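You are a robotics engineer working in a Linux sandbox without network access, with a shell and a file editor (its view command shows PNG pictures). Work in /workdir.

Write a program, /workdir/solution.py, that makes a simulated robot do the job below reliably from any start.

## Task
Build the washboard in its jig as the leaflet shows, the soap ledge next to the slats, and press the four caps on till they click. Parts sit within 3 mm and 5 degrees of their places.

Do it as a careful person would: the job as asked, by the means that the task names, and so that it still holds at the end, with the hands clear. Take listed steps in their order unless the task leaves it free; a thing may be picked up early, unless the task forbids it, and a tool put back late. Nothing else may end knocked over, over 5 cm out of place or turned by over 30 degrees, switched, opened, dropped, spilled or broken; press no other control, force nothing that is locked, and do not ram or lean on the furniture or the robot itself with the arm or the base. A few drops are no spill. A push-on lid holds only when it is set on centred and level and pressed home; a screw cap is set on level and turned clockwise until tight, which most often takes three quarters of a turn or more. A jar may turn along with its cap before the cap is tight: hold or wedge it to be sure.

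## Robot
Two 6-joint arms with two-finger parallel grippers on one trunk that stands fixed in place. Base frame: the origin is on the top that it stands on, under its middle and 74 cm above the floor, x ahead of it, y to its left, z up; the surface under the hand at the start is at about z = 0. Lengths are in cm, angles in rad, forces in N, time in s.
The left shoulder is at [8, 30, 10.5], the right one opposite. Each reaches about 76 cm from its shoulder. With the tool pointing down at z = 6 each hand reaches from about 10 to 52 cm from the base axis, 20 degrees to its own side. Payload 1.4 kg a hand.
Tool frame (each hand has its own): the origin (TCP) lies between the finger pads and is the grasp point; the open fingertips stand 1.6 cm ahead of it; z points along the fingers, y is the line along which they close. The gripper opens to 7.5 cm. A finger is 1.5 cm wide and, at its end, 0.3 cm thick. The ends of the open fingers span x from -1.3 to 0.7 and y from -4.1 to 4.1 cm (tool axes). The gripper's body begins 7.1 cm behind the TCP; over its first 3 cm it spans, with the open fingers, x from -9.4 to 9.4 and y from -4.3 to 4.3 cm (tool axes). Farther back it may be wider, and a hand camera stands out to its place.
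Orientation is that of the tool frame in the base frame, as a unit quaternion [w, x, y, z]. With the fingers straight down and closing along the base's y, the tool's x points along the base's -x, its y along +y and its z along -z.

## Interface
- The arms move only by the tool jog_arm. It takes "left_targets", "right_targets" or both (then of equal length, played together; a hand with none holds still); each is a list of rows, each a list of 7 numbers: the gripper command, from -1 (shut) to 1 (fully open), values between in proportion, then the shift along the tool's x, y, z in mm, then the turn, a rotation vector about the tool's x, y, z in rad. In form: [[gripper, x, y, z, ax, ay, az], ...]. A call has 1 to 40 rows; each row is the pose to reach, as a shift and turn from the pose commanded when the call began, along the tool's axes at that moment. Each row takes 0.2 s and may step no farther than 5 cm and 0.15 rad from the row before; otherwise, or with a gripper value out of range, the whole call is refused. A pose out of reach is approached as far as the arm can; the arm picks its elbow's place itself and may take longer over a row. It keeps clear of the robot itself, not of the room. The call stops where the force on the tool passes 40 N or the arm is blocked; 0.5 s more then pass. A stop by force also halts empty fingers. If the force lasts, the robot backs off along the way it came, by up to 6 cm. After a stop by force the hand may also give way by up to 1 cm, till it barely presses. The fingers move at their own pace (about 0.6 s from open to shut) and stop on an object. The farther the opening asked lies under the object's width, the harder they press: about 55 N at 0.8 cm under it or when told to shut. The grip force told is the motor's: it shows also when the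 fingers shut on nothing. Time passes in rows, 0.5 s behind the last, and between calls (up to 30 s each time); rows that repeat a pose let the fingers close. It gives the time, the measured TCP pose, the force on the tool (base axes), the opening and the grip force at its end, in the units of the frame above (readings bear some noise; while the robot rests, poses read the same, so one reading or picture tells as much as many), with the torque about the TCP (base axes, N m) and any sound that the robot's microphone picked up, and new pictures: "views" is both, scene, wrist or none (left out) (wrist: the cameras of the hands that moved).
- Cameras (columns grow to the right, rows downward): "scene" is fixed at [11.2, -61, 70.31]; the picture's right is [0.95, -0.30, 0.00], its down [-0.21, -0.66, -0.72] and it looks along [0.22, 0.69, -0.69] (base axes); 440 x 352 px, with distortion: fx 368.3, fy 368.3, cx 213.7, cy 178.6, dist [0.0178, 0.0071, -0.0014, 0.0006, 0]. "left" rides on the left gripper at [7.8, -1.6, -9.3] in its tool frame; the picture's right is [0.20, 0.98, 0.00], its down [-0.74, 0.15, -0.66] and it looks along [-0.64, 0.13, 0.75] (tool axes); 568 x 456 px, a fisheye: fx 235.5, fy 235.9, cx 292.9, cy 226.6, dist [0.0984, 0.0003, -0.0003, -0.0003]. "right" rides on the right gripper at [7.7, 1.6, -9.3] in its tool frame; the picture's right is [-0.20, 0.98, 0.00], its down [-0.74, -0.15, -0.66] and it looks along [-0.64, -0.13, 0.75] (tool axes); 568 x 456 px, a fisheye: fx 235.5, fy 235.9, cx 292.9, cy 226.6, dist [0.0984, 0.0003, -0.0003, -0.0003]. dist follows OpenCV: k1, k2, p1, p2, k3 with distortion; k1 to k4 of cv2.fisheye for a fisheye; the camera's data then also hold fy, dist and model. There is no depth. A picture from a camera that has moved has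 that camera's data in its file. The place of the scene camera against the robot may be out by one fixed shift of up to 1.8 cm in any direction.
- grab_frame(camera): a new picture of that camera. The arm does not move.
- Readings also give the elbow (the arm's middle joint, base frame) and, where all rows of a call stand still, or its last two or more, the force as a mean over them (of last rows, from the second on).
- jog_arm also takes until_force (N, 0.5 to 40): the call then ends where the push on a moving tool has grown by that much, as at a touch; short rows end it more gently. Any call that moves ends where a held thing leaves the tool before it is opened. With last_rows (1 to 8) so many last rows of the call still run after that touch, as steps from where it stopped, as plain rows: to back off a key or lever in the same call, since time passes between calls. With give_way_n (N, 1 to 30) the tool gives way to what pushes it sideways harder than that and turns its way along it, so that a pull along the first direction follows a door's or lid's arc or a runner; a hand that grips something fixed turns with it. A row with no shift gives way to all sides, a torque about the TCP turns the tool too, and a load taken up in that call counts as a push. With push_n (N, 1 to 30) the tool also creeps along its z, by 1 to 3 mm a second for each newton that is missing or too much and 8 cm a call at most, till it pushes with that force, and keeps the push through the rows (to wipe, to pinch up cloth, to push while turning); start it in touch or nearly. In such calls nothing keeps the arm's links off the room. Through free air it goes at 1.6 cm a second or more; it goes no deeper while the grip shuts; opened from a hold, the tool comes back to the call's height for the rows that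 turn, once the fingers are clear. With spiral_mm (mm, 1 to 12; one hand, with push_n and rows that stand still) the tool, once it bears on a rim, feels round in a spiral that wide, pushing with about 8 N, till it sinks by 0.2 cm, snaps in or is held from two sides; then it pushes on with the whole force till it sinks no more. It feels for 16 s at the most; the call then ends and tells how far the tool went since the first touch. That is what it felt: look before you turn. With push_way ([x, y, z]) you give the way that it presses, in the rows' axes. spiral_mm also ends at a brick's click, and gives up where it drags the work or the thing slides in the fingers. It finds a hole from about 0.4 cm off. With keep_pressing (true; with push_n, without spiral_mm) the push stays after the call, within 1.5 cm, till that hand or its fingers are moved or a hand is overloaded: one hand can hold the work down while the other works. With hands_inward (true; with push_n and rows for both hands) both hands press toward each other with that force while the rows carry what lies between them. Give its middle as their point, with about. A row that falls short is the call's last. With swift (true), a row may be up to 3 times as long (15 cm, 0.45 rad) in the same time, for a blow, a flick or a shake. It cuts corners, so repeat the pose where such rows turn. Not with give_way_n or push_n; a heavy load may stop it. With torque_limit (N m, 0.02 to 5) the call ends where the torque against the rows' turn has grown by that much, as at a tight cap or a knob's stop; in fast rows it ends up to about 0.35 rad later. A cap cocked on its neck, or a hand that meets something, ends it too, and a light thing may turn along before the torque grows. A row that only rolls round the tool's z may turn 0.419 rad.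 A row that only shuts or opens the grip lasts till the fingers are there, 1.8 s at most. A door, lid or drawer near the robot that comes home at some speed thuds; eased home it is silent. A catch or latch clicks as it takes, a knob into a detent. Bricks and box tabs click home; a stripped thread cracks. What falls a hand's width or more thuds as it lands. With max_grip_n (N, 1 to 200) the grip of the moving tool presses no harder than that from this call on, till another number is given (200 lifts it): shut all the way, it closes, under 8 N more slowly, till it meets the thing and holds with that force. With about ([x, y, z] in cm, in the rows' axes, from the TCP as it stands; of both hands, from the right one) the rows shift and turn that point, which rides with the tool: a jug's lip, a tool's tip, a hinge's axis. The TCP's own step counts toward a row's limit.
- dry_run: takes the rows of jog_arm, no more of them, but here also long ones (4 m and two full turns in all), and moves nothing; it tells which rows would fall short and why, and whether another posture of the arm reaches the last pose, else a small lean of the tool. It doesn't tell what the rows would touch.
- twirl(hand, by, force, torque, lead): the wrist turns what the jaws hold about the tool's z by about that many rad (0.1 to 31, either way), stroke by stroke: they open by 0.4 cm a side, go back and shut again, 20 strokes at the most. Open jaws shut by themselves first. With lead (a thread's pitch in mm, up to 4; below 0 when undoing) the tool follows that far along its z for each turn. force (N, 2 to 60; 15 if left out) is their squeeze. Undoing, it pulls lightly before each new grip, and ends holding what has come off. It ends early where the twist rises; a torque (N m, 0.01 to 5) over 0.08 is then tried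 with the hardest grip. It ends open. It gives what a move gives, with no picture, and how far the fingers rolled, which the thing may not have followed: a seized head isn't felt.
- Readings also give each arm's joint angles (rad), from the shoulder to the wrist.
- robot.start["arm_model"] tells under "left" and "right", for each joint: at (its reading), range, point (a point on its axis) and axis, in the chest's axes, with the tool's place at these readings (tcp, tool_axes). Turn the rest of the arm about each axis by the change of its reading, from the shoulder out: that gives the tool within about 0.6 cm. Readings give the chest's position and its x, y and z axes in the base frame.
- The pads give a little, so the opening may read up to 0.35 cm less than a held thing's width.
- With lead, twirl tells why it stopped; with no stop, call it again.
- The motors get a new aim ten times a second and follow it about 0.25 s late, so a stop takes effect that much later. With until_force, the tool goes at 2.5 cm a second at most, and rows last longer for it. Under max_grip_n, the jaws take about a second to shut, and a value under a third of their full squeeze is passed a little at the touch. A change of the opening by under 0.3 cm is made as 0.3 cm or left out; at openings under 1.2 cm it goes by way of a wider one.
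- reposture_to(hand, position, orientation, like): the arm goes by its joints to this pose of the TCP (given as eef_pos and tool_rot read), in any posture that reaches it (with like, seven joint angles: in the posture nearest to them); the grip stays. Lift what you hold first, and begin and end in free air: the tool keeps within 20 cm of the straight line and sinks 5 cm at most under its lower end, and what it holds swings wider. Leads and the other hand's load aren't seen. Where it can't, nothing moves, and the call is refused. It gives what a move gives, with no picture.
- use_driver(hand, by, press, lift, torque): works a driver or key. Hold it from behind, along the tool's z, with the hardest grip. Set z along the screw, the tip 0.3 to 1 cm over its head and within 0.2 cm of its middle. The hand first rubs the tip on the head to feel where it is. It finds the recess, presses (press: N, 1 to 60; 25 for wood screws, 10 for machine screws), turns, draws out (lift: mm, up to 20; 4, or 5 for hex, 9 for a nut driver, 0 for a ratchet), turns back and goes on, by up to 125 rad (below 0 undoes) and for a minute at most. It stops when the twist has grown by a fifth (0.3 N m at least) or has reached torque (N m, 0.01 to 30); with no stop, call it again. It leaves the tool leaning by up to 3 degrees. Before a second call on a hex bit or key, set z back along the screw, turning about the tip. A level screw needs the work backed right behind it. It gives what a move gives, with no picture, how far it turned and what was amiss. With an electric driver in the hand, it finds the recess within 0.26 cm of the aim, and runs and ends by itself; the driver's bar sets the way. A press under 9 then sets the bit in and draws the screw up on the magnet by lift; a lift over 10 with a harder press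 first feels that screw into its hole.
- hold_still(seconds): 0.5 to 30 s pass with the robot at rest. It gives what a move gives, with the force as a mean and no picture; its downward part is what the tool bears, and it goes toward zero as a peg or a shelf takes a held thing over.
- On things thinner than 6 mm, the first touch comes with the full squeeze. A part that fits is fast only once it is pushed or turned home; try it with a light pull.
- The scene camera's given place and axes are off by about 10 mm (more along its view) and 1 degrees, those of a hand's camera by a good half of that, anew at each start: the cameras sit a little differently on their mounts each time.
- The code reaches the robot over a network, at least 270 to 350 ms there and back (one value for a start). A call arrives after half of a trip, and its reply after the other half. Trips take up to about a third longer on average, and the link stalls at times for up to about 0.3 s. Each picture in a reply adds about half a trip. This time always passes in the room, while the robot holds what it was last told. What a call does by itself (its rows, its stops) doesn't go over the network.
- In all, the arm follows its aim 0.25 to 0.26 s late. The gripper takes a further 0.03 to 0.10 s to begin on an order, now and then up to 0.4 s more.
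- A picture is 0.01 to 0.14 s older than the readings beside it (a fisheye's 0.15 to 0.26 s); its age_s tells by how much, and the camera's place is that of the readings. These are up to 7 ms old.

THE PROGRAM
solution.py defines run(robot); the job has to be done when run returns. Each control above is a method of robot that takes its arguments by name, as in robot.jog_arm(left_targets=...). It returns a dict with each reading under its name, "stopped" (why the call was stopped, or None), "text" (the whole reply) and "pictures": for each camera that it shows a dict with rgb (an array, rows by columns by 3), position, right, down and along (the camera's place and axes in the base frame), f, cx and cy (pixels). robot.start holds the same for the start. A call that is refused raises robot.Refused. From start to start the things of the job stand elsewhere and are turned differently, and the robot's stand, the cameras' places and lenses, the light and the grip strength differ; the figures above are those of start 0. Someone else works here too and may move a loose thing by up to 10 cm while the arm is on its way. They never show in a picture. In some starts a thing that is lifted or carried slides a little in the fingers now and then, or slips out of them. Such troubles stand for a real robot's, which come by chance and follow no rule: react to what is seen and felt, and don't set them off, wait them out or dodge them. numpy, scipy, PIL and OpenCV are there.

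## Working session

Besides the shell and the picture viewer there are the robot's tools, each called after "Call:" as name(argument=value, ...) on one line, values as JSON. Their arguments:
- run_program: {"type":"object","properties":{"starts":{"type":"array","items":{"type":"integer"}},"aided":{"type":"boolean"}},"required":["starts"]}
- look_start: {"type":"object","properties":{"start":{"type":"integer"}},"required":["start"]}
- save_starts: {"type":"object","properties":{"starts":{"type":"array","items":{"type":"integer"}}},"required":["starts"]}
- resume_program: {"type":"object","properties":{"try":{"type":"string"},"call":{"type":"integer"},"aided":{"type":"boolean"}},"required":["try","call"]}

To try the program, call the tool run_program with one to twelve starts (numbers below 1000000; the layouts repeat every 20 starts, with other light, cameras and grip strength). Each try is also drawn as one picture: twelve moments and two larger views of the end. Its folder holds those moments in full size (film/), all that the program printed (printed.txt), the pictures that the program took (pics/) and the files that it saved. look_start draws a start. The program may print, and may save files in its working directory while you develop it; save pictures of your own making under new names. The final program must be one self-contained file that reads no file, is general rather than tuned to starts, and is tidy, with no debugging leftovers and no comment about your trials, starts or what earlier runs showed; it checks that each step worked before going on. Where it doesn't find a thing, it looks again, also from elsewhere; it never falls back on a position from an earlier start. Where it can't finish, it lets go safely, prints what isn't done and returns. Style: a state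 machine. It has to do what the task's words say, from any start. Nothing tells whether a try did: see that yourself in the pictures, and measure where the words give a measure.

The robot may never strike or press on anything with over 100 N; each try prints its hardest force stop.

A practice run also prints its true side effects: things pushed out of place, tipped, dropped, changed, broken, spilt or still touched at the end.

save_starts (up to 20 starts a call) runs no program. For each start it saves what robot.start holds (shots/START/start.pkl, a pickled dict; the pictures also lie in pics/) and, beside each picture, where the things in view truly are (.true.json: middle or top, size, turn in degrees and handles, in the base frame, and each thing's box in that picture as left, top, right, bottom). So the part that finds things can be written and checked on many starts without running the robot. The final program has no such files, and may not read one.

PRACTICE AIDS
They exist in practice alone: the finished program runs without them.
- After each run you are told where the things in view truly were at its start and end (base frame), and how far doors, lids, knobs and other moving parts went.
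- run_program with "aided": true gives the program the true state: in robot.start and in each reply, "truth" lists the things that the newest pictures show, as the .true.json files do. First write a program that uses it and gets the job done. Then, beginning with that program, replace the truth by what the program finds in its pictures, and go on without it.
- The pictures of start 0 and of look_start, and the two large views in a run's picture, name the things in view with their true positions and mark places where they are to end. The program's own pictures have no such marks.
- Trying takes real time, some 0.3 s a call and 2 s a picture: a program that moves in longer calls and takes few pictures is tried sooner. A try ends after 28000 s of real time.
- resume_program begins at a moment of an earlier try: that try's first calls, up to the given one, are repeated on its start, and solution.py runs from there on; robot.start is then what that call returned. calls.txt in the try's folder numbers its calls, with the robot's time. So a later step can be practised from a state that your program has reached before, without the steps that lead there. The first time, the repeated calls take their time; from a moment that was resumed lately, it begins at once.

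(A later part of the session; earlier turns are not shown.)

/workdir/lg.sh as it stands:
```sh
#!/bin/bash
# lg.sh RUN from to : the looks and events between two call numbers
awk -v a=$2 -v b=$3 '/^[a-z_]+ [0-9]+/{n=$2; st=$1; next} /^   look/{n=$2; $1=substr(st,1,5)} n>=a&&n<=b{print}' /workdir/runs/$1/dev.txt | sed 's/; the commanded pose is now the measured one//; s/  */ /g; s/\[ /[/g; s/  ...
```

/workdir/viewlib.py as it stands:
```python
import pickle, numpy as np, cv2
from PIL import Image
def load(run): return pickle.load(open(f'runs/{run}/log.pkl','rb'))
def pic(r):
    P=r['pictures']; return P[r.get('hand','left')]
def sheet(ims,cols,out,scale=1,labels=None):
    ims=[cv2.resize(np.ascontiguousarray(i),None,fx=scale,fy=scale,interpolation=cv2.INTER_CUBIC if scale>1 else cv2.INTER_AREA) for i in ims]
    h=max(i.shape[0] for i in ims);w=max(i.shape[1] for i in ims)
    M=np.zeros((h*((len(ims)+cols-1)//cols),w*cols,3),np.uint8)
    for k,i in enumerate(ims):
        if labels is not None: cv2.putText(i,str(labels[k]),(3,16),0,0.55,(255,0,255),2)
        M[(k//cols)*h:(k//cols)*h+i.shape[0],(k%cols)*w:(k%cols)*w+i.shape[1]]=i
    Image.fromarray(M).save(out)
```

```bash
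cd /workdir && cat src/p7.py; cat dev.py
```

```text
# ---------------------------------------------------------------- the leaflet

def leaflet_steps():
    """The parts in the leaflet's order, each with its pose in the jig and the points where it is borne."""
    sides = (('right', -STILE_Y), ('left', STILE_Y))
    rows = [(f'the {side} stile', 'stile', pose(0, y, PLATE_TOP), []) for side, y in sides]
    across = [('the name board', 'name board', NAME_X)] + [(f'slat {n}', 'slat', x) for n, x in enumerate(SLAT_X, 1)]
    rows += [(name, kind, pose(x, 0, NOTCH_FLOOR, yaw=-np.pi / 2), [(x, y) for _, y in sides])
             for name, kind, x in across]
    rows += [(f'the {side} strip', 'strip', pose(np.mean(STUD_X), y, STILE_TOP), [(x, y) for x in STUD_X])
             for side, y in sides]
    rows += [(f'the {end} {side} cap', 'cap', pose(x, y, STRIP_TOP + CAP_HALF), [(x, y)])
             for side, y in sides[::-1] for end, x in zip(('far', 'near'), STUD_X[::-1])]
    return [SimpleNamespace(name=name, kind=kind, local=local, contacts=contacts, body=None, tries=0, misses=0)
            for name, kind, local, contacts in rows]


def facing(kind, goal, frame):
    """The goal, turned to that one of the part's equal ways round which is nearest to the frame."""
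    turn, period = heading(inv(goal) @ frame), 2 * np.pi / HANDLING[kind].turns
    return goal @ pose(yaw=turn if kind == 'cap' else period * np.round(turn / period))


def misfit(kind, frame, goal):
    """How far the corners of a part's underside lie from where the goal wants them, in the goal's axes."""
    shape = SHAPES[kind]
    corners = box(both(shape.high[0]), both(shape.high[1]), [shape.low[2]])
    return apply(inv(facing(kind, goal, frame)) @ frame, corners) - corners


def rosette(count, radius):
    """Level offsets that swing through their middle again and again, each time in another direction."""
    phase = np.arange(count) * np.pi / 4
    return radius * np.sin(phase)[:, None] * np.c_[np.cos(0.3 * phase), np.sin(0.3 * phase), 0 * phase]


# ---------------------------------------------------------------- the state machine

PARKED = {'left': pose(24, 44, 12) @ DOWN, 'right': pose(24, -44, 12) @ DOWN}
SWEEP = [(x, y, 11, 10) for y in (0, -16, 16, -32, 32, -48, 44) for x in (40, 22)]
AROUND = [((0, 0), (18, 9)), ((-8, 0), (14, 11)), ((8, 0), (14, 11)), ((0, -8), (16, 9)), ((0, 8), (16, 9)),
          ((0, -16), (14, 9)), ((0, 16), (14, 9))]
GRIP_SPREAD = np.array([0.07, 0.03, 0.07, 0.008, 0.015, 0.006])
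RELEASE_SPREAD = np.array([0.12, 0.12, 0.2, 0.03, 0.015, 0.01])
NUDGE = np.array([0.5, 0.5, 0.2, 0.02, 0.02, 0.05])
SLIDE = np.array([0.5, 0.02, 0.4, 0.005, 0.1, 0.005])
SEARCH_RADII = (0.2, 0.35, 0.5)
LOWEST_CATCH = 0.4
SEAT_TOLERANCE = 0.4
FULL_PRESS = 26
MISSES_PER_GRIP, MOST_TRIES = 6, 12


class Builder:
    """Each state is a method that returns the next one, or raises Trouble."""

    def __init__(self, robot):
        self.robot, self.world, self.steps = robot, World(robot), leaflet_steps()
        self.step, self.plan, self.arm = self.steps[0], None, self.world.arms[0]
        self.tour = [(arm, body) for arm, board in zip(self.world.arms, self.world.bodies[1:3])
                     for body in (self.world.jig, board)]

    def advance(self, state):
        try:
            return state()
        except (Trouble, self.robot.Refused, ValueError) as trouble:
            print(f'{self.step.name}, {state.__name__}: {trouble}')
            self.step.tries += 1
            if state == self.give_up:
                return None
            return self.recover if self.step.tries < MOST_TRIES + 3 else self.give_up

    def undone(self):
        return [step for step in self.steps if not step.body or step.body.seat is None]

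    def use(self, arm):
        """Gets the other arm out of the way."""
        for self.arm in self.world.arms:
            if self.arm is not arm and np.linalg.norm((self.arm.read - PARKED[self.arm.name])[:3, 3]) > 4:
                self.arm.opening = FULL_OPENING
                self.arm.move(*route(self.world, self.arm, PARKED[self.arm.name]))
        self.arm = arm or self.arm

    def look(self):
        """Looks with the working arm. If the jig is gone, it is searched for at once."""
        view = self.world.look(self.arm)
        if self.world.jig.pose is None:
            search(self.world, view)
        return view

    def scan(self, arm, x, y, half_length, half_width):
        """Looks at a part of the bench, and there for whatever is missing."""
        self.use(arm)
        arm.opening = FULL_OPENING
        arm.move(*route(self.world, arm, vantage(self.world, arm, patch(x, y, half_length, half_width))))
        search(self.world, self.world.look(arm))

    def seat(self):
        """Where the step's part is to lie, given how the stiles lie, or for a cap the strips."""
        jig, step = self.world.jig.pose, self.step
        if jig is None:
            raise Trouble('the jig is not where it was')
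        if not step.contacts:
            return jig @ step.local
        points, shifts = np.c_[step.contacts, np.zeros(len(step.contacts))], []
        bases = [other.body for other in self.steps if other.kind == ('strip' if step.kind == 'cap' else 'stile')]
        for point in points:
            base = bases[int(point[1] > 0)]
            shifts.append(apply(inv(jig) @ base.pose @ inv(base.seat), point + (0, 0, step.local[2, 3]))[0] - point)
        span = points[-1] - points[0]
        turn = np.cross(span, shifts[-1] - shifts[0])[2] / (span @ span + 1e-9)
        return jig @ pose(*np.mean(shifts, 0)[:2]) @ step.local @ pose(yaw=turn)

    def sits(self, body):
        return np.abs(misfit(body.kind, body.place, self.seat())).max() < SEAT_TOLERANCE

    def goal(self):
        """Where the part in hand is to lie."""
        plan = self.plan
        return facing(plan.body.kind, self.seat(), plan.end) if plan.purpose == 'seat' else plan.end

    def heights(self):
        """From how far over its goal the part in hand may touch, and from how far it is let go."""
        how = HANDLING[self.plan.body.kind]
        return (how.entry, how.drop) if self.plan.purpose == 'seat' else (0.2, 0)

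    def holding_at(self, height):
        """The pose of the tool that has the part in hand so high over its goal."""
        return raised(self.goal(), height) @ inv(self.plan.body.pose)

    def offset(self):
        return misfit(self.plan.body.kind, self.plan.body.place, self.goal())

    def survey(self):
        """Shows the jig to each arm, so that its errors are known against it, and then the board on its side."""
        world = self.world
        if world.jig.pose is None:
            return self.find
        if not self.tour:
            return self.choose
        arm, body = self.tour.pop(0)
        if body is not world.jig:
            self.scan(arm, *expected_place(world, body), 17, 14)
        elif not arm.errors.any():
            self.scan(arm, *body.pose[:2, 3], 17, 12)
        return self.survey

    def find(self):
        """Takes one more look for a missing thing: first about the place where it is expected, then all over."""
        world = self.world
        places = {body: [(*expected_place(world, body) + offset, *size) for offset, size in AROUND] + SWEEP
                  for body in world.missing() if expected_place(world, body) is not None}
        body = min(places, key=lambda body: body.searches // NEAR_SEARCHES)
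        if body.searches >= len(places[body]):
            print(f'No {body.kind} is to be found.')
            return self.give_up
        place = places[body][body.searches]
        for other in places:
            other.searches += places[other] == places[body]
        self.scan(world.arms[int(place[1] < -2)], *place)
        return self.survey

    def choose(self):
        """Takes up the leaflet's next step, and plans a move towards it. A part that lies on the jig goes first."""
        world = self.world
        if not self.undone():
            return self.finish
        step, self.plan = self.undone()[0], None
        self.step = step
        if step.tries >= MOST_TRIES:
            return self.give_up
        if any(body.searches < NEAR_SEARCHES and expected_place(world, body) is not None for body in world.missing()):
            return self.find
        spare = [body for body in world.known() if body.kind == step.kind and body.seat is None]
        on_jig = [body for body in spare if overlap(body, world.jig)]
        for body in on_jig:
            if step.kind != 'cap' and self.sits(body):
                return self.tick_off(body)
        self.plan = plan_step(world, on_jig or spare, raised(self.seat(), HANDLING[step.kind].drop))
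        if self.plan:
            return self.reach
        if not spare:
            return self.find
        for body in on_jig or spare:
            world.lose(body)
        raise Trouble('no part can be gripped as it seems to lie')

    def lies_as_planned(self, view, planned):
        """Whether the part to be gripped is still where the plan has it. If it is gone, the view is searched."""
        world, body = self.world, self.plan.body
        if body.pose is not None and body.match.support < CHANCE:
            world.lose(body)
        if body.pose is None:
            search(world, view)
            return False
        return np.abs(misfit(body.kind, body.pose, planned)).max() < 1

    def reach(self):
        """Brings the open fingers about the part, looking on the way down."""
        world, arm, body, grip = self.world, self.plan.arm, self.plan.body, self.plan.grip
        self.use(arm)
        arm.opening, planned = FULL_OPENING, body.pose
        arm.move(*route(world, arm, raised(body.pose @ grip, 4)))
        body.jump = level_axes(body.pose) * NUDGE
        view = self.look()
        if body.pose is not None:
            reconsider(world, view, body)
        if not self.lies_as_planned(view, planned):
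            self.step.tries += 1
            return self.survey
        arm.opening = roomiest_opening(world, body.pose @ grip, body)
        for height in (2, 0, 0):
            arm.move(raised(body.pose @ grip, height), pace=0.3, settle=True)
            if not self.lies_as_planned(self.look(), planned):
                raise Trouble('the part is not where it was')
            miss = np.abs(diff(arm.tool, body.pose @ grip)[:3]).max()
            if miss < 0.12:
                break
        if miss > 0.6:
            raise Trouble('the fingers do not get about the part')
        return self.grip

    def grip(self):
        """Shuts the fingers, which squares the part between them. A cap that is on its stud is never lifted."""
        arm, body = self.arm, self.plan.body
        off = diff(self.plan.grip, inv(body.pose) @ arm.tool) * (1, 0, 1, 0, 1, 0)
        on_stud = body.kind == 'cap' and self.sits(body)
        arm.grip(0)
        if not arm.holds(body.kind):
            raise Trouble('the fingers missed the part')
        self.plan.origin, arm.heard = body.pose, ''
        self.world.put(body, inv(self.plan.grip @ step(off)), GRIP_SPREAD, SLIDE, arm)
        return self.press if on_stud else self.carry

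    def carry(self):
        """Lifts the part and takes it over its goal."""
        arm = self.arm
        arm.move(raised(arm.tool, 1.5), pace=0.3)
        self.look()
        arm.move(*route(self.world, arm, self.holding_at(self.heights()[0] + 1.5)), pace=0.7, settle=True)
        self.look()
        return self.align

    def align(self):
        """Brings the part to just over where it first touches."""
        for _ in range(2):
            self.arm.move(self.holding_at(self.heights()[0] + 0.45), pace=0.3, settle=True)
            self.look()
            miss = np.abs(self.offset()[:, :2]).max()
            if miss < 0.15:
                break
        if miss > 0.8 and self.plan.purpose == 'seat':
            raise Trouble('the part does not get over its seat')
        return self.lower

    def lower(self):
        """Lowers the part slowly, shaking it and moving it to and fro, which lets it find its seat."""
        arm, step = self.arm, self.step
        entry, drop = self.heights()
        seeking = np.arange(entry + 0.2, LOWEST_CATCH, -0.02)
        heights = np.r_[seeking, np.linspace(LOWEST_CATCH, drop - 0.25, 6), [drop - 0.25] * 4]
        shifts = np.outer(heights, (0, 0, 1))
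        shifts[:len(seeking)] += rosette(len(seeking), SEARCH_RADII[step.misses % len(SEARCH_RADII)])
        splay = arm.read[:3, :3] @ arm.give[:3]
        shifts[:len(seeking), :2] += np.outer(np.clip(seeking - entry, -0.3, 0), splay[:2] / splay[2])
        rows = pose(*shifts.T) @ arm.aim(self.holding_at(0))
        arm.play(arm.shaken(rows, np.r_[[0.6] * (len(rows) - 2), 0, 0]))
        self.look()
        if self.plan.purpose != 'seat':
            return self.release
        if self.offset()[:, 2].max() < drop + 0.3 or (step.kind == 'cap' and SNAP in arm.heard):
            return self.press if step.kind == 'cap' else self.release
        step.misses += 1
        if step.misses % MISSES_PER_GRIP == 0:
            raise Trouble('the part does not go in')
        return self.align

    def press(self):
        """Presses the cap ever harder till it has clicked."""
        arm, rest, give, force = self.arm, self.arm.command, self.arm.give, 0
        while SNAP not in arm.heard and force < FULL_PRESS:
            arm.play(arm.shaken(rest @ step(np.outer(force + np.array([1, 2, 2, 2, 2, 2]), give)), np.full(6, 0.6)))
            force += 2
        arm.play(rest @ step(np.outer(np.linspace(force, -0.4, 8), give)))
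        if SNAP not in arm.heard and not self.is_fast():
            raise Trouble('the cap did not click')
        return self.release

    def is_fast(self):
        """Whether the cap stays on its stud under a light pull."""
        self.arm.move(self.holding_at(1.2), pace=0.3, settle=True)
        self.look()
        fast = self.offset()[:, 2].max() < 0.5
        if fast:
            self.arm.move(self.holding_at(0), pace=0.3, settle=True)
        return fast

    def release(self):
        """Lets go and draws the hand up."""
        world, arm, body = self.world, self.arm, self.plan.body
        world.put(body, raised(body.place, -self.heights()[1] * 2 / 3), RELEASE_SPREAD, NUDGE)
        arm.grip(HANDLING[body.kind].width + RELEASE_GAP)
        arm.move(raised(arm.tool, 2.5), pace=0.3)
        arm.opening = FULL_OPENING
        arm.move(raised(arm.tool, 2))
        return self.check

    def check(self):
        """Looks where the part has come to lie, and ticks off the step if that is its seat. A cap has clicked."""
        world, body = self.world, self.plan.body
        if self.plan.purpose == 'seat' and body.kind == 'cap':
            return self.tick_off(body)
        if self.plan.purpose == 'tip':
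            world.lose(body)
        search(world, world.look(self.arm))
        if self.plan.purpose != 'seat':
            self.step.tries += 1
            return self.survey
        if body.pose is not None and body.match.support < CHANCE:
            world.lose(body)
        if body.pose is None or not self.sits(body):
            raise Trouble('the part does not sit')
        return self.tick_off(body)

    def tick_off(self, body):
        self.step.body, body.seat = body, facing(body.kind, self.step.local, inv(self.world.jig.pose) @ body.pose)
        return self.survey

    def recover(self):
        """Gets the hand clear after trouble. A part that is still held is laid down, to be gripped afresh."""
        world, arm, body = self.world, self.arm, self.arm.load
        if body and not arm.holds(body.kind):
            world.lose(body)
        elif body and body.kind == 'cap' and self.plan.purpose == 'seat' and SNAP in arm.heard:
            return self.release
        elif body:
            self.plan.purpose, self.plan.end = 'relay', place_to_set_down(world, body, self.plan.origin)
            return self.carry
        arm.grip(max(arm.opening, arm.width + RELEASE_GAP if arm.opening == 0 else 0))
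        arm.move(raised(arm.tool, np.clip(WARY_HEIGHT + FINGER_TIP - arm.tool[2, 3], 0.1, 6)), pace=0.5)
        return self.survey

    def finish(self):
        self.use(None)
        print('The washboard is built.')

    def give_up(self):
        """Tells what is left to do, lowers what the hand still holds onto what lies under it, and parks the arms."""
        print('Not done:', ', '.join(step.name for step in self.undone()))
        arm, body = self.arm, self.arm.load
        if body:
            arm.move(raised(arm.tool, (resting(self.world, body, body.place) - body.place)[2, 3]), pace=0.3)
            self.world.put(body, body.place, RELEASE_SPREAD)
            arm.grip(HANDLING[body.kind].width + RELEASE_GAP)
            arm.move(raised(arm.tool, 3), pace=0.3)
        self.use(None)


def run(robot):
    builder = Builder(robot)
    state = builder.survey
    while state:
        state = builder.advance(state)
"""dev harness: recorder, checkpoints, truth-init, overlays"""
import sys,os,pickle,time,json,traceback
sys.path.insert(0,'/workdir')
import wb
from wb import *
from dv import true_pose,KIND,overlay,show,init_truth
from PIL import Image
class Rec:
    def __init__(s,robot,n=0): s._r=robot;s.start=robot.start;s.Refused=robot.Refused;s.n=n;s.log=[('start',{},robot.start)];s.truth=robot.start.get('truth',[]);s.t=0
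    def __getattr__(s,name):
        if name.startswith('_'): raise AttributeError(name)
        def call(**kw):
            r=getattr(s._r,name)(**kw);s.n+=1;s.log.append((name,kw,r));s.t=r.get('t',s.t)
            if r.get('truth'): s.truth=r['truth']
            if name!='grab_frame' and (r.get('stopped') or r.get('heard')): say('   !!',s.n,r.get('stopped'),r.get('heard'))
            return r
        return call
    def __reduce__(s): return (int,())
LOG=open('dev.txt','a') if os.path.basename(os.getcwd())!='workdir' else sys.stdout
def say(*a): print(*a,file=LOG,flush=True)
CUR=SimpleNamespace(B=None,R=None,state='')
_look=World.look
def look(W,arm):
    t=time.time();v=_look(W,arm);B=CUR.B;s=''
    if B and B.plan and B.plan.body.pose is not None:
        b=B.plan.body;m=b.match
        s='%s n%d s%.2f'%(b.kind,m.size,m.support) if m else ''
        if CUR.state in('reach',): s+=' off '+str((diff(arm.tool,b.pose@B.plan.grip)*[1,1,1,57,57,57]).round(2))
        else:
            try: g=facing(b.kind,B.goal(),b.place);s+=' off '+str((diff(g,b.place)*[1,1,1,57,57,57]).round(2))
            except Exception as e: s+=' ?'
            if b.holder: s+=' G '+str((diff(inv(B.plan.grip),b.pose)*[1,1,1,57,57,57]).round(2))
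        j=W.jig.match;s+=' jig n%d s%.2f'%(j.size,j.support) if j else ''
    say('   look',CUR.R.n,arm.name[0],s)
    for o in W.known():
        if (o.seat is not None or o is W.jig) and o.match is not None and o.match.support<(.5 if o is W.jig else .3) and o.match.size>max(12,.5*full_size(v,o)): say('   WEAK',o.kind,'n%d s%.2f'%(o.match.size,o.match.support))
    os.makedirs('ov',exist_ok=True)
    Image.fromarray(overlay(W,v,1.5)).save('ov/%03d.jpg'%CUR.R.n,quality=90)
    return v
World.look=look
def layout_truth(start):
    import t7
    return t7.layout(start%20)
_adopt=wb.adopt
def adopt(W,view,b,fit):
    was=b.pose is not None;_adopt(W,view,b,fit)
    say('   %s'%('RECONSIDER' if was else 'found'),b.kind,show(b.pose).round(1),'n%d s%.2f'%(fit.news.size,fit.news.support))
    Image.fromarray(overlay(W,view,1.5)).save('ov/%03d.jpg'%CUR.R.n,quality=90)
wb.adopt=adopt
_lose=World.lose
def lose(W,b):
    say('   LOSE',b.kind,show(b.place).round(1),'n%d s%.2f'%(b.match.size,b.match.support));_lose(W,b)
World.lose=lose
def _print(*a):
    say('   TROUBLE',*a)
    if sys.exc_info()[0] and issubclass(sys.exc_info()[0],ValueError): say(traceback.format_exc())
wb.print=_print
def drive(robot,cls,resume=None,first='survey',stop=None,truth=False):
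    if resume:
        run,n=resume;name,d=pickle.load(open(f'/workdir/runs/{run}/ck/{n}.pkl','rb'))
        R=Rec(robot,n);B=cls.__new__(cls);B.__dict__.update(d)
        for a in B.world.arms: a.robot=R
        for old,new in zip(B.steps,leaflet_steps()): old.local,old.contacts=new.local,new.contacts
        if 'robot' in d: B.robot=R
        B.__dict__.setdefault('tour',[])
        for st in B.steps: st.__dict__.setdefault('misses',0)
        for b in B.world.bodies:
            b.shape=SHAPES[b.kind]
            if not hasattr(b,'seat'):
                st=[s for s in B.steps if s.body is b];b.checked=False
                b.seat=facing(b.kind,st[0].local,inv(B.world.jig.pose)@b.pose) if st else None
                b.jump=None if b.jump is None else np.diag(b.jump)
        state=getattr(B,first if first!='survey' else name)
    else:
        R=Rec(robot);B=cls(R);state=getattr(B,first)
        if truth:
            here=os.getcwd();st=int(here.split('start')[-1].split('_')[0]);os.chdir('/workdir');TR=layout_truth(st);os.chdir(here)
            init_truth(B.world,TR,(.1,.1,.03,.002,.002,.01))
    CUR.B,CUR.R=B,R;os.makedirs('ck',exist_ok=True)
    try:
        while state:
            CUR.state=state.__name__
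            pickle.dump((CUR.state,B.__dict__),open('ck/%d.pkl'%R.n,'wb'))
            if CUR.state=='reach':
                p=B.plan;say('==',B.step.name,p.arm.name,p.purpose,'at',show(p.body.pose).round(1),'cost %.1f'%p.cost,'grip',show(p.grip@inv(DOWN)).round(1),'t',R.t)
            say(CUR.state,R.n,'cpu %.0f'%time.process_time() if CUR.state in('reach','finish','choose') else '')
            if stop and stop(B,CUR.state): break
            state=B.advance(state) if hasattr(B,'advance') else state()
    except Exception: say(traceback.format_exc());print(traceback.format_exc()[-600:])
    finally: pickle.dump(R.log,open('log.pkl','wb'))
    return B
```

```bash
cd /workdir && ./sm.sh 020 12; cat ed.py; cat ov.py; cat zo.py; cat crop.py; cat z3.py | head -30; cat x2.py
```

```text
#### 020_start10 20 reaches, finish 581 cpu 211
1 == the left stile left relay at [ 25.6 13.3 1.3 -0. 5.3 -179.1] cost 1.0 grip [ 5.9 0. 1.9 -0. -8. 180. ] t 136.7
1 LOSE cap [ 53.1 -20. 3. 0. 0. 90.2] n24 s0.18
1 RECONSIDER name board [ 49.7 -25.2 1.7 2.6 -0.8 -90.8] n307 s0.68
1 TROUBLE the far left cap, carry: there is no free way
1 == the far left cap right relay at [ 27.4 -37.8 1.5 -0. 0.2 -1.3] cost 0.4 grip [-0.1 -0. 1.3 -0. -8. 15. ] t 859.7
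3 TROUBLE the far left cap, lower: the part does not go in
1 TROUBLE The washboard is built.
#### 020_start11 4 reaches, give_up 124 
1 TROUBLE slat 1, reach: there is no free way
14 TROUBLE slat 1, recover: the place is out of reach
1 TROUBLE Not done: slat 1, slat 2, slat 3, slat 4, slat 5, the right strip, the left strip, the far left cap, the near left cap, the far r
1 TROUBLE slat 1, give_up: there is no free way
#### 020_start12 13 reaches, give_up 166 
12 TROUBLE the left stile, reach: the fingers do not get about the part
1 TROUBLE Not done: the left stile, the name board, slat 1, slat 2, slat 3, slat 4, slat 5, the right strip, the left strip, the far left c
#### 020_start15 18 reaches, finish 430 cpu 147
1 RECONSIDER stile [38. 32.3 1.6 -0. 0.3 12. ] n291 s0.67
1 RECONSIDER stile [34.6 21.3 1.7 -0.1 -0.3 13.3] n280 s0.69
1 LOSE stile board [35.7 29.1 0. -0. 0. 11.8] n317 s0.25
1 TROUBLE slat 1, lower: the part does not go in
1 RECONSIDER slat [ 31.9 -19.1 1.7 -0.1 0.1 -90. ] n157 s0.77
1 == the far left cap right relay at [ 29.1 -31.9 1.6 -0.1 0. 0.9] cost 0.4 grip [-0.1 -0.1 1.3 0. -8. 30. ] t 860.4
1 TROUBLE The washboard is built.
#### 020_start16 26 reaches, finish 561 cpu 193
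1 == the left stile left relay at [ 29. 15.9 1.7 -0.5 0.1 174.3] cost 1.6 grip [ 5.7 0. 1.9 0. 0. 180. ] t 183.0
1 TROUBLE the left stile, carry: stopped in row 5 (left hand): the held thing left the tool
1 LOSE stile [25. 0.3 5.6 1. -0. 25.6] n379 s0.63
1 RECONSIDER name board [ 44.7 -26.1 1.7 2. -0.4 -90.9] n261 s0.71
1 RECONSIDER slat [ 38.4 -26. 1.6 -1.4 0.1 -90.9] n161 s0.67
1 TROUBLE slat 3, carry: stopped in row 16 (right hand): the held thing left the tool
1 LOSE slat [ 32.9 -6.8 6.3 -0.3 0.2 -91.1] n155 s0.77
1 TROUBLE slat 3, grip: the fingers missed the part
1 RECONSIDER slat [31.8 -8.8 3.1 -3.6 8.2 86.6] n95 s0.58
3 TROUBLE slat 3, grip: the fingers missed the part
1 RECONSIDER slat [ 30.5 -10.6 2.7 -0.2 -9.7 86.8] n103 s0.56
1 LOSE strip [32.8 31.6 1.5 -0.1 0.1 -3.2] n70 s0.17
#### 020_start3 11 reaches, give_up: stopped in row 19 (left hand): the arm was blocked; the commanded pose is now the measured one
1 RECONSIDER stile [36. 28.4 1.7 1.1 0.1 1.7] n319 s0.68
1 TROUBLE the name board, align: the part does not get over its seat
1 TROUBLE the name board, carry: the place is out of reach
1 LOSE jig [39.1 -2.4 -0. -0.1 0. -0. ] n378 s0.18
1 TROUBLE the name board, lower: stopped in row 4 (right hand): the force on the tool passed its limit at 42 N (the readings are from after
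1 TROUBLE the name board, reach: the fingers do not get about the part
1 TROUBLE the name board, reach: stopped in row 4 (left hand): the arm was blocked (arm near the robot's body)
1 TROUBLE the name board, reach: the fingers do not get about the part
1 TROUBLE the name board, reach: stopped in row 4 (left hand): the arm was blocked (arm near the robot's body)
1 TROUBLE the name board, reach: the fingers do not get about the part
1 TROUBLE the name board, reach: stopped in row 4 (left hand): the arm was blocked (arm near the robot's body)
1 TROUBLE the name board, reach: the fingers do not get about the part
#### 020_start37 26 reaches, give_up 603 
1 == the far left cap right relay at [ 27.2 -33. 1.5 -0. 0. 0.5] cost 0.4 grip [-0.1 -0.1 1.3 -0. -8. 30. ] t 724.8
1 == the near right cap right tip at [ 42.9 -37.8 0.7 0.1 0.1 -0.3] cost 0.8 grip [ -0.1 0.2 -1.3 0.1 15.1 104.7] t 1002.3
1 LOSE cap [ 43.1 -39.2 2. 56.8 13. -2.3] n42 s0.78
1 == the near right cap right tip at [ 43.7 -38.5 0.8 0. 0. 0.2] cost 0.6 grip [ 0.3 -0.5 -1.2 0. 30. -59.8] t 1054.9
1 LOSE cap [ 39.9 -38.9 1.1 -48.3 -25.9 49.1] n43 s0.60
1 == the near right cap right tip at [ 39.9 -39.9 0.8 0. 0. -0.2] cost 0.6 grip [ 0. 0.6 -1.2 0. 30. 89.8] t 1113.6
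1 LOSE cap [ 37. -39.1 1.1 60. -0. -30.1] n42 s0.66
1 == the near right cap right tip at [ 37.4 -38.2 0.8 0. 0. -0. ] cost 0.6 grip [ 0.2 -0.6 -1.1 0. -25. 105. ] t 1171.6
1 LOSE cap [ 34. -42. 1.1 -57. -12.7 28. ] n47 s0.70
1 == the near right cap right tip at [ 34. -43.2 0.8 -0. -0. -0.8] cost 0.6 grip [ -0.1 0.4 -1.2 -0. 25. 104.2] t 1222.2
1 LOSE cap [ 37. -39. 1.1 57. 12.3 -3.2] n39 s0.60
1 == the near right cap right tip at [ 37.5 -38.1 0.8 0. 0. -0. ] cost 0.6 grip [ 0.2 -0.6 -1.1 -0. -25. 105. ] t 1277.1
#### 020_start4 24 reaches, finish 401 cpu 134
1 TROUBLE the name board, reach: stopped in row 20 (left hand): the arm was blocked
1 RECONSIDER strip [33.6 8.9 1.6 -0.4 0.1 1.8] n199 s0.74
1 RECONSIDER cap [ 28.4 -46.5 1.7 -0. 90. 92.1] n32 s0.61
1 RECONSIDER cap [ 21.9 -47.9 1.7 -0. 90. -91.5] n35 s0.52
1 == the far right cap right tip at [ 28.6 -46.5 1.3 0.9 88.9 89.4] cost 1.6 grip [ -1.3 0. 0.3 -0. 70.5 179.1] t 848.8
1 RECONSIDER cap [ 28.5 -46.6 1.5 -0. 0.1 88.9] n41 s0.81
1 RECONSIDER cap [ 28.4 -46.8 1.7 -0. 90. -92.8] n28 s0.67
1 == the far right cap right tip at [ 28.4 -46.8 1.7 -0. 90. -92.8] cost 0.9 grip [ -1.2 -0. 0.4 0. -75. 0. ] t 862.0
1 RECONSIDER cap [ 28.5 -46.6 1.5 -0. 0. -93.2] n35 s0.86
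1 RECONSIDER cap [ 28.3 -46.4 1.7 -0. 90. 88. ] n36 s0.57
1 == the far right cap right tip at [ 28.3 -46.4 1.7 -0. 90. 88. ] cost 0.5 grip [ -1.2 -0. 0.6 -0. 60. -180. ] t 878.8
1 LOSE cap [ 34. -39.1 2. -0.2 30.2 59.9] n36 s0.68
class F:
    def __init__(s,n): s.n=n if '.' in n else f'src/{n}.py';s.p=open(s.n).read()
    def rep(s,a,b):
        assert s.p.count(a)==1,(s.p.count(a),a)
        s.p=s.p.replace(a,b);open(s.n,'w').write(s.p);return s
    def span(s,a,b,new):
        i=s.p.index(a);j=s.p.index(b,i+1);s.p=s.p[:i]+new+s.p[j:];open(s.n,'w').write(s.p);return s
import sys,glob
from viewlib import *
run='runs/'+sys.argv[1]
ns=[a for a in sys.argv[2:] if a[0]!='s']
ims=[np.array(Image.open(f'{run}/ov/{int(n):03d}.jpg')) for n in ns]
sheet(ims,2 if len(ims)<=4 else 3,'v/a.png',1 if len(ims)<=4 else 0.7,labels=ns)
"""zo.py RUN n n : zoomed model edges about the held body, from the checkpoint made right after look n"""
import sys,glob,os
from z3 import *
run='runs/'+sys.argv[1];L=pickle.load(open(run+'/log.pkl','rb'));ims=[]
cks=sorted(int(os.path.basename(f)[:-4]) for f in glob.glob(run+'/ck/*.pkl'));off=cks[0]
class R1:
    def __init__(s,r): s.r=r
    def grab_frame(s,camera): return s.r
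for a in sys.argv[2:]:
    n=int(a);B=ck(run[5:],n);W=B.world;arm=B.arm;arm.robot=R1(L[n-off][2]);view=arm.picture();b=B.plan.body
    cam,items=W.layout(view);E=visible_edges(arm.lens,items,inv(cam),list(range(len(items))),1.5)
    c=arm.lens.project(apply(inv(cam),(b.place[:3,3]-(0,0,.8))[None]))[0].astype(int);h=int(os.environ.get('H',40));k=600//(2*h)
    im=cv2.resize(np.pad(np.clip(view.image*1.3,0,255).astype(np.uint8),((h,h),(h,h),(0,0)))[c[1]:c[1]+2*h,c[0]:c[0]+2*h],None,fx=k,fy=k,interpolation=cv2.INTER_CUBIC)
    for p in E.pixel: cv2.circle(im,tuple((((p-c+h)+.5)*k-.5).round().astype(int).tolist()),1,(255,0,0),-1)
    ims.append(im)
sheet(ims,2,'v/a.png',1,labels=sys.argv[2:])
"""crop.py RUN n n ... : zoomed raw pictures about the plan's body at these looks"""
import os
import sys,glob
from z3 import *
run='runs/'+sys.argv[1];L=pickle.load(open(run+'/log.pkl','rb'))
cks=sorted(int(os.path.basename(f)[:-4]) for f in glob.glob(run+'/ck/*.pkl'))
ims=[]
off=cks[0]
for a in sys.argv[2:]:
    n=int(a)
    while L[n-off][0]!="grab_frame": n+=1
    B=ck(run[5:],min([c for c in cks if c>=n] or [cks[-1]]));name,kw,r=L[n-off]
    arm=B.world.arms[kw['camera']=='right'];pic=r['pictures'][kw['camera']]
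    B0=ck(run[5:],max(c for c in cks if c<n));b=B0.plan.body
    read=camera_pose(pic)@inv(arm.stated_eye);cam=read@arm.error(read)@arm.eye
    p=apply(inv(arm.eye),b.pose[None,:3,3])[0] if b.holder else apply(inv(cam),b.pose[None,:3,3])[0]
    u,v=arm.lens.project(p).astype(int);h=int(os.environ.get('H',45))
    im=np.pad(pic['rgb'],((h,h),(h,h),(0,0)))[v:v+2*h,u:u+2*h]
    ims.append(cv2.resize(im,(360,360),interpolation=cv2.INTER_CUBIC))
sheet(ims,min(4,len(ims)),'v/a.png',1,labels=sys.argv[2:])
from dv import *
import wb
def ck(run,n):
    name,d=pickle.load(open(f'runs/{run}/ck/{n}.pkl','rb'));B=Builder.__new__(Builder);B.__dict__.update(d);return B
if __name__=='__main__':
  for n in (331,335,339):
    B=ck('014_start1',n);W=B.world;a=B.arm;b=B.plan.body
    H=hand_points(2.3)
    print(n,'z',misfit('strip',b.place,B.goal())[:,2],'clear now',clearance(W.lying(),a.tool,H,1).round(2),'at goal',clearance(W.lying(),raised(B.goal(),.4)@inv(b.pose),H,1).round(2),'cmd-read',(a.command-a.read)[:3,3],'push',a.push)
    P=apply(a.tool,H)
    for o in W.known():
        if not o.holder:
            d=o.shape.distance(apply(inv(o.pose),P),1)
            if d.min()<.15: print('   ',o.kind,show(o.pose),d.min().round(2),H[d.argmin()])
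import sys;sys.path.insert(0,'/workdir')
from dev import *
import dev
def tr(s):
    T={}
    for t in CUR.R.truth: T.setdefault(t['name'],[]).append(np.array(t['centre']))
    g=s.goal()[:3,3]
    cap=min(T['stud cap'],key=lambda c:np.linalg.norm(c-g));st=min(T['notched stile'],key=lambda c:abs(c[1]-g[1]))
    return (cap-st-(12.8,0,1.55)).round(2)
class B2(Builder):
    def lower(s):
        arm=s.arm;play=arm.play;s.look();say('START true',tr(s))
        def p(rows):
            for i in range(0,len(rows),2):
                play(rows[i:i+2]);arm.picture();say('  row',i+1,'cmd',((rows[i+1]+rows[i])/2-rows[-1])[:3,3].round(2),'true',tr(s))
        arm.play=p
        Builder.lower(s);del arm.play
def run(robot): drive(robot,B2,resume=('017_start19',356))
```

```bash
cd /workdir && W=150 ./lg.sh 020_start3 40 175 | head -90
```

```text
reach 41 l stile n325 s.64 off [.41 .06 2.21 .09 .32 .09] j204 s.73
reach 43 l stile n363 s.61 off [.1 .06 .04 -.4 .13 .16] j180 s.74
carry 46 l stile n332 s.62 off [-3.36 23.26 1.06 .97 .76 2.02] G [-.1 .01 -.06 .21 .1 -.04] j198 s.74
carry 48 l stile n341 s.50 off [.04 .08 2.27 .29 .07 -.39] G [-.1 .01 -.06 .21 .1 -.04] j510 s.59
align 50 l stile n328 s.50 off [0. .1 1.08 .24 .22 -.07] G [-.1 .01 -.06 .21 .1 -.04] j523 s.62
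lower 52 l stile n297 s.59 off [.1 -.02 .08 -.2 -.04 -.12] G [-.1 .01 -.06 .21 .1 -.04] j484 s.62
check 56 l stile n349 s.62 off [-.04 -.01 .07 .43 -.25 -.12] j353 s.71
== the name board right seat at [50.2 -25.5 1.6 .3 -.2 -91.] cost 1.3 grip [1.8 -2. 2.7 0. -16. 180.] t 164.1
reach 59 r name board n305 s.72 off [.68 -.31 3.95 -.68 -1.01 -.96] j215 s.71
reach 61 r name board n348 s.71 off [.64 -.05 1.91 .23 -.22 .19] j172 s.73
reach 63 r name board n323 s.67 off [-.02 -.05 -.12 -.24 -.2 .13] j147 s.70
reach 65 r name board n323 s.68 off [.05 -.05 .01 .13 -.07 .11] j146 s.72
carry 68 r name board n273 s.67 off [23.11 2.08 .11 -.04 .05 -1.45] G [.06 -.01 .03 .13 .14 -.43] j141 s.74
carry 70 r name board n304 s.69 off [.17 -.37 1.64 -.66 -.38 -.57] G [.06 -.01 .03 .13 .14 -.43] j431 s.55
align 72 r name board n308 s.65 off [.07 -.17 1.14 -.2 -.14 -.12] G [.06 -.01 .03 .13 .14 -.43] j434 s.54
align 74 r name board n305 s.67 off [-.05 -.14 1.37 -.35 -.04 -.05] G [.06 -.01 .03 .13 .14 -.43] j406 s.59
lower 76 r name board n318 s.66 off [.01 .01 .33 .69 1.81 .17] G [.04 -.01 .19 .23 1.96 -.04] j449 s.53
align 78 r name board n319 s.67 off [-.07 -.01 .96 -.17 -.07 -.25] G [-.02 -.02 .05 .13 1.91 -.11] j434 s.62
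lower 80 r name board n320 s.68 off [-.09 -.01 .24 .19 2.34 .27] G [-.06 -.02 .27 .1 4.43 .16] j467 s.56
align 82 r name board n325 s.65 off [-.22 -.05 1.38 -.04 .09 .17] G [-.06 -.02 .27 .1 4.43 .16] j410 s.63
align 84 r name board n323 s.65 off [-.02 -.04 1.23 -0. -.11 -.16] G [-.06 -.02 .27 .1 4.43 .16] j455 s.63
lower 86 r name board n323 s.65 off [-.11 .01 .28 .44 2.89 .3] G [-.12 -.02 .36 .06 7.02 .3] j484 s.64
align 88 r name board n331 s.66 off [-1.12 .52 1.07 1.59 .2 .41] G [-.13 -.02 .14 .13 5.33 .33] j286 s.65
align 90 r name board n324 s.66 off [-.25 .72 1.29 1.37 .56 -.33] G [-.13 -.02 .14 .13 5.33 .33] j385 s.60
lower 92 r name board n324 s.64 off [-.25 .37 .75 1.59 .44 .51] G [-.13 -.02 .14 .13 5.33 .33] j428 s.63
align 94 r name board n328 s.67 off [-.31 .48 1.3 .95 .8 -.18] G [-.12 -.02 .2 .3 5.72 .23] j376 s.58
align 96 r name board n342 s.68 off [-.56 .79 1.43 2.04 2.09 -.08] G [-.14 -.01 .23 .49 6.74 .07] j323 s.59
 TROUBLE the name board, align: the part does not get over its seat
carry 98 r name board n344 s.66 off [-1.77 32.85 3.44 1.5 2.19 -.2] G [-.14 -.01 .23 .49 6.74 .07] j251 s.66
 TROUBLE the name board, carry: the place is out of reach
carry 100 r name board n346 s.64 off [-2.09 32.78 3.09 1.42 1.9 .22] G [-.14 -.01 .23 .49 6.74 .07] j273 s.66
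 LOSE jig [39.1 -2.4 -0. -.1 0. -0.] n378 s.18
carry 102 r name board n276 s.68 off [-2.33 .85 3.75 2.62 .21 .43] G [.04 -.02 .28 .56 .96 -.05] j378 s.18
 found jig [25.2 .4 -0. -0. -0. 13.5] n511 s.66
align 104 r name board n294 s.64 off [-2.6 .69 3.52 2.07 3.5 -.01] G [.18 -.04 .25 .41 -2.35 -.27] j314 s.76
align 106 r name board n295 s.66 off [-2.48 .68 3.42 1.86 2.45 -.2] G [.36 -.04 .13 .51 -6.7 -.52] j250 s.70
 !! 107 stopped in row 4 (right hand): the force on the tool passed its limit at 42 N (the readings are from after the stop) None
 TROUBLE the name board, lower: stopped in row 4 (right hand): the force on the tool passed its limit at 42 N (the readings are from after the stop)
carry 109 r name board n295 s.65 off [22.08 .77 3.96 1.58 .51 .13] G [.51 -.04 .06 .48 -10.43 -.6] j368 s.62
carry 111 r name board n275 s.69 off [.98 -.31 2.81 -.31 -2.48 .42] G [.37 -.06 -.06 .25 -9.73 -.26] j89 s.78
align 113 r name board n262 s.68 off [.54 -.11 1.39 -.22 -2.51 -.04] G [.55 -.08 .07 .2 -10.65 -.36] j76 s.76
align 115 r name board n265 s.64 off [-.1 -.02 .96 -.17 -.7 .12] G [.55 -.08 .07 .2 -10.65 -.36] j55 s.72
lower 117 r name board n265 s.64 off [-.6 .11 .27 -.06 1.16 .27] G [.4 -.09 -.02 .09 -9.73 -.17] j0 s.00
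check 121 r name board n285 s.67 off [-.62 .1 .14 .07 .15 .68] j53 s.73
== the name board left seat at [16.1 21.6 .6 .1 .2 -89.7] cost .7 grip [-1.6 -2. 2.7 -0. -8. -0.] t 361.5
reach 125 l name board n171 s.76 off [-3.13 -7.08 6.18 4.25 -2.21 31.34] j189 s.65
reach 127 l name board n186 s.76 off [-3.19 -7.04 6.17 4.13 -2.17 31.36] j182 s.66
reach 129 l name board n216 s.61 off [-2.45 -3.4 1.87 .89 -1.84 16.32] j106 s.32
 WEAK j106 s.32
reach 131 l name board n216 s.60 off [-2.44 -3.4 1.86 .88 -1.84 16.38] j110 s.31
 WEAK j110 s.31
 TROUBLE the name board, reach: the fingers do not get about the part
== the name board left seat at [16.1 21.7 .6 .7 .2 -89.9] cost .7 grip [-1.6 -2. 2.7 -0. -8. -0.] t 385.6
 !! 135 stopped in row 4 (left hand): the arm was blocked (arm near the robot's body) None
 TROUBLE the name board, reach: stopped in row 4 (left hand): the arm was blocked (arm near the robot's body)
== the name board left seat at [16.1 21.7 .6 .7 .2 -89.9] cost .7 grip [-1.6 -2. 2.7 -0. -8. -0.] t 392.7
reach 140 l name board n189 s.66 off [-1.97 -3.94 7.06 .97 -2.29 18.01] j105 s.74
reach 142 l name board n189 s.63 off [-1.95 -3.94 7.03 1.17 -2.13 18.08] j133 s.73
reach 144 l name board n183 s.66 off [-1.41 -1.99 2.8 .59 -1.41 9.74] j142 s.54
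reach 146 l name board n182 s.66 off [-1.41 -2. 2.8 .54 -1.4 9.72] j142 s.55
 TROUBLE the name board, reach: the fingers do not get about the part
== the name board left seat at [16.1 21.7 .6 .8 .3 -89.9] cost .7 grip [-1.6 -2. 2.7 -0. -8. -0.] t 409.4
 !! 150 stopped in row 4 (left hand): the arm was blocked (arm near the robot's body) None
 TROUBLE the name board, reach: stopped in row 4 (left hand): the arm was blocked (arm near the robot's body)
== the name board left seat at [16.1 21.7 .6 .8 .3 -89.9] cost .7 grip [-1.6 -2. 2.7 -0. -8. -0.] t 416.3
reach 155 l name board n229 s.58 off [-.66 -2.21 6.83 .25 -1.57 9.06] j101 s.76
reach 157 l name board n222 s.60 off [-.66 -2.19 6.83 .31 -1.58 9.07] j174 s.71
reach 159 l name board n245 s.65 off [-.49 -1.01 2.9 .32 -1.28 4.69] j140 s.63
reach 161 l name board n246 s.66 off [-.49 -1. 2.9 .37 -1.33 4.72] j139 s.63
 TROUBLE the name board, reach: the fingers do not get about the part
== the name board left seat at [16.1 21.6 .6 .6 .1 -89.9] cost .7 grip [-1.6 -2. 2.7 -0. -8. -0.] t 432.8
 !! 165 stopped in row 4 (left hand): the arm was blocked (arm near the robot's body) None
 TROUBLE the name board, reach: stopped in row 4 (left hand): the arm was blocked (arm near the robot's body)
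== the name board left seat at [16.1 21.6 .6 .6 .1 -89.9] cost .7 grip [-1.6 -2. 2.7 -0. -8. -0.] t 440.0
reach 170 l name board n245 s.64 off [.28 -1.38 6.65 .35 -1.35 4.26] j169 s.73
reach 172 l name board n230 s.70 off [.37 -1.36 6.64 .52 -1.46 4.08] j186 s.71
reach 174 l name board n271 s.64 off [.18 -.55 2.94 .81 -.74 2.61] j147 s.65
```

```bash
cd /workdir && python ov.py 020_start3 76 80 86 88 92 96 && cat pr.py && python pr.py 020_start3 70 108
```

```text
import pickle,sys
from dv import *
run,a,b=sys.argv[1],int(sys.argv[2]),int(sys.argv[3]);L=pickle.load(open(f'runs/{run}/log.pkl','rb'));T0=None
for n in range(a,b+1):
    nm,kw,r=L[n]
    if nm!='jog_arm': continue
    h='right' if 'right_targets' in kw else 'left';w,x,y,z=r[h+'_tool_rot'];T=framed(r[h+'_eef_pos'],Rotation.from_quat([x,y,z,w]))
    if T0 is None: T0=T
    print(n,(T-T0)[:3,3].round(2),(T0[:3,:3]@diff(T0,T)[3:]*57).round(1),np.round(r.get(h+'_mean force',r[h+'_contact_force'])),r[h+'_width'],r.get('heard') or '')
71 [0. 0. 0.] [-0. -0.  0.] [2. 1. 1.] 1.12 
73 [0.09 0.1  0.23] [0.1 0.1 0. ] [-4. -2. -2.] 1.12 
75 [ 0.21  0.   -1.05] [ 0.1 -0.7 -0.3] [-11.  -7.  -3.] 1.12 
77 [ 0.2   0.13 -0.13] [-1.8 -0.1 -0.4] [ 2.  1. -1.] 1.12 
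79 [ 0.16  0.1  -1.09] [-1.9 -0.6 -0.3] [2. 2. 1.] 1.12 
81 [0.16 0.29 0.18] [-4.3 -0.4 -0.3] [-3. -2. -1.] 1.12 
83 [0.16 0.14 0.05] [-4.5 -0.4 -0.6] [ 1.  0. -0.] 1.12 
85 [ 0.14  0.15 -1.06] [-4.1 -0.9 -0.5] [-1. -0.  1.] 1.12 
87 [0.84 1.15 0.03] [-5.1 -2.2 -0.6] [9. 6. 2.] 1.12 
89 [0.97 0.26 0.17] [-4.7 -1.7 -1.3] [-12.  -6.  -4.] 1.12 
91 [ 0.55  0.24 -0.4 ] [-4.9 -1.9 -0.7] [5. 3. 3.] 1.12 
93 [0.72 0.38 0.19] [-5.  -1.1 -1.2] [ 1. -1. -1.] 1.12 
95 [1.02 0.6  0.22] [-4.6 -2.  -0.9] [-1. -1. -0.] 1.12 
97 [1.33 1.13 0.24] [-4.5 -1.6 -1.1] [-3. -2.  0.] 1.12 
99 [ 1.26  1.3  -0.18] [-4.8 -1.5 -0.8] [-1.  0. 10.] 1.12 
101 [-30.4    0.97   0.19] [-1.6 -3.7 -0.5] [0. 0. 6.] 1.12 
103 [-30.39   1.23  -0.41] [ 4.5 -3.5 -0.9] [ 1.  1. 17.] 1.12 
105 [-30.41   0.99  -0.93] [ 6.8 -3.1 -1. ] [ 0. -0. 22.] 1.12 
107 [-30.47   1.53  -0.45] [11.8 -3.  -0.9] [-1. -2.  4.] 1.12 
108 [-30.55   0.99   0.06] [10.2 -2.7 -0.8] [-1. -1. -3.] 1.12 
```

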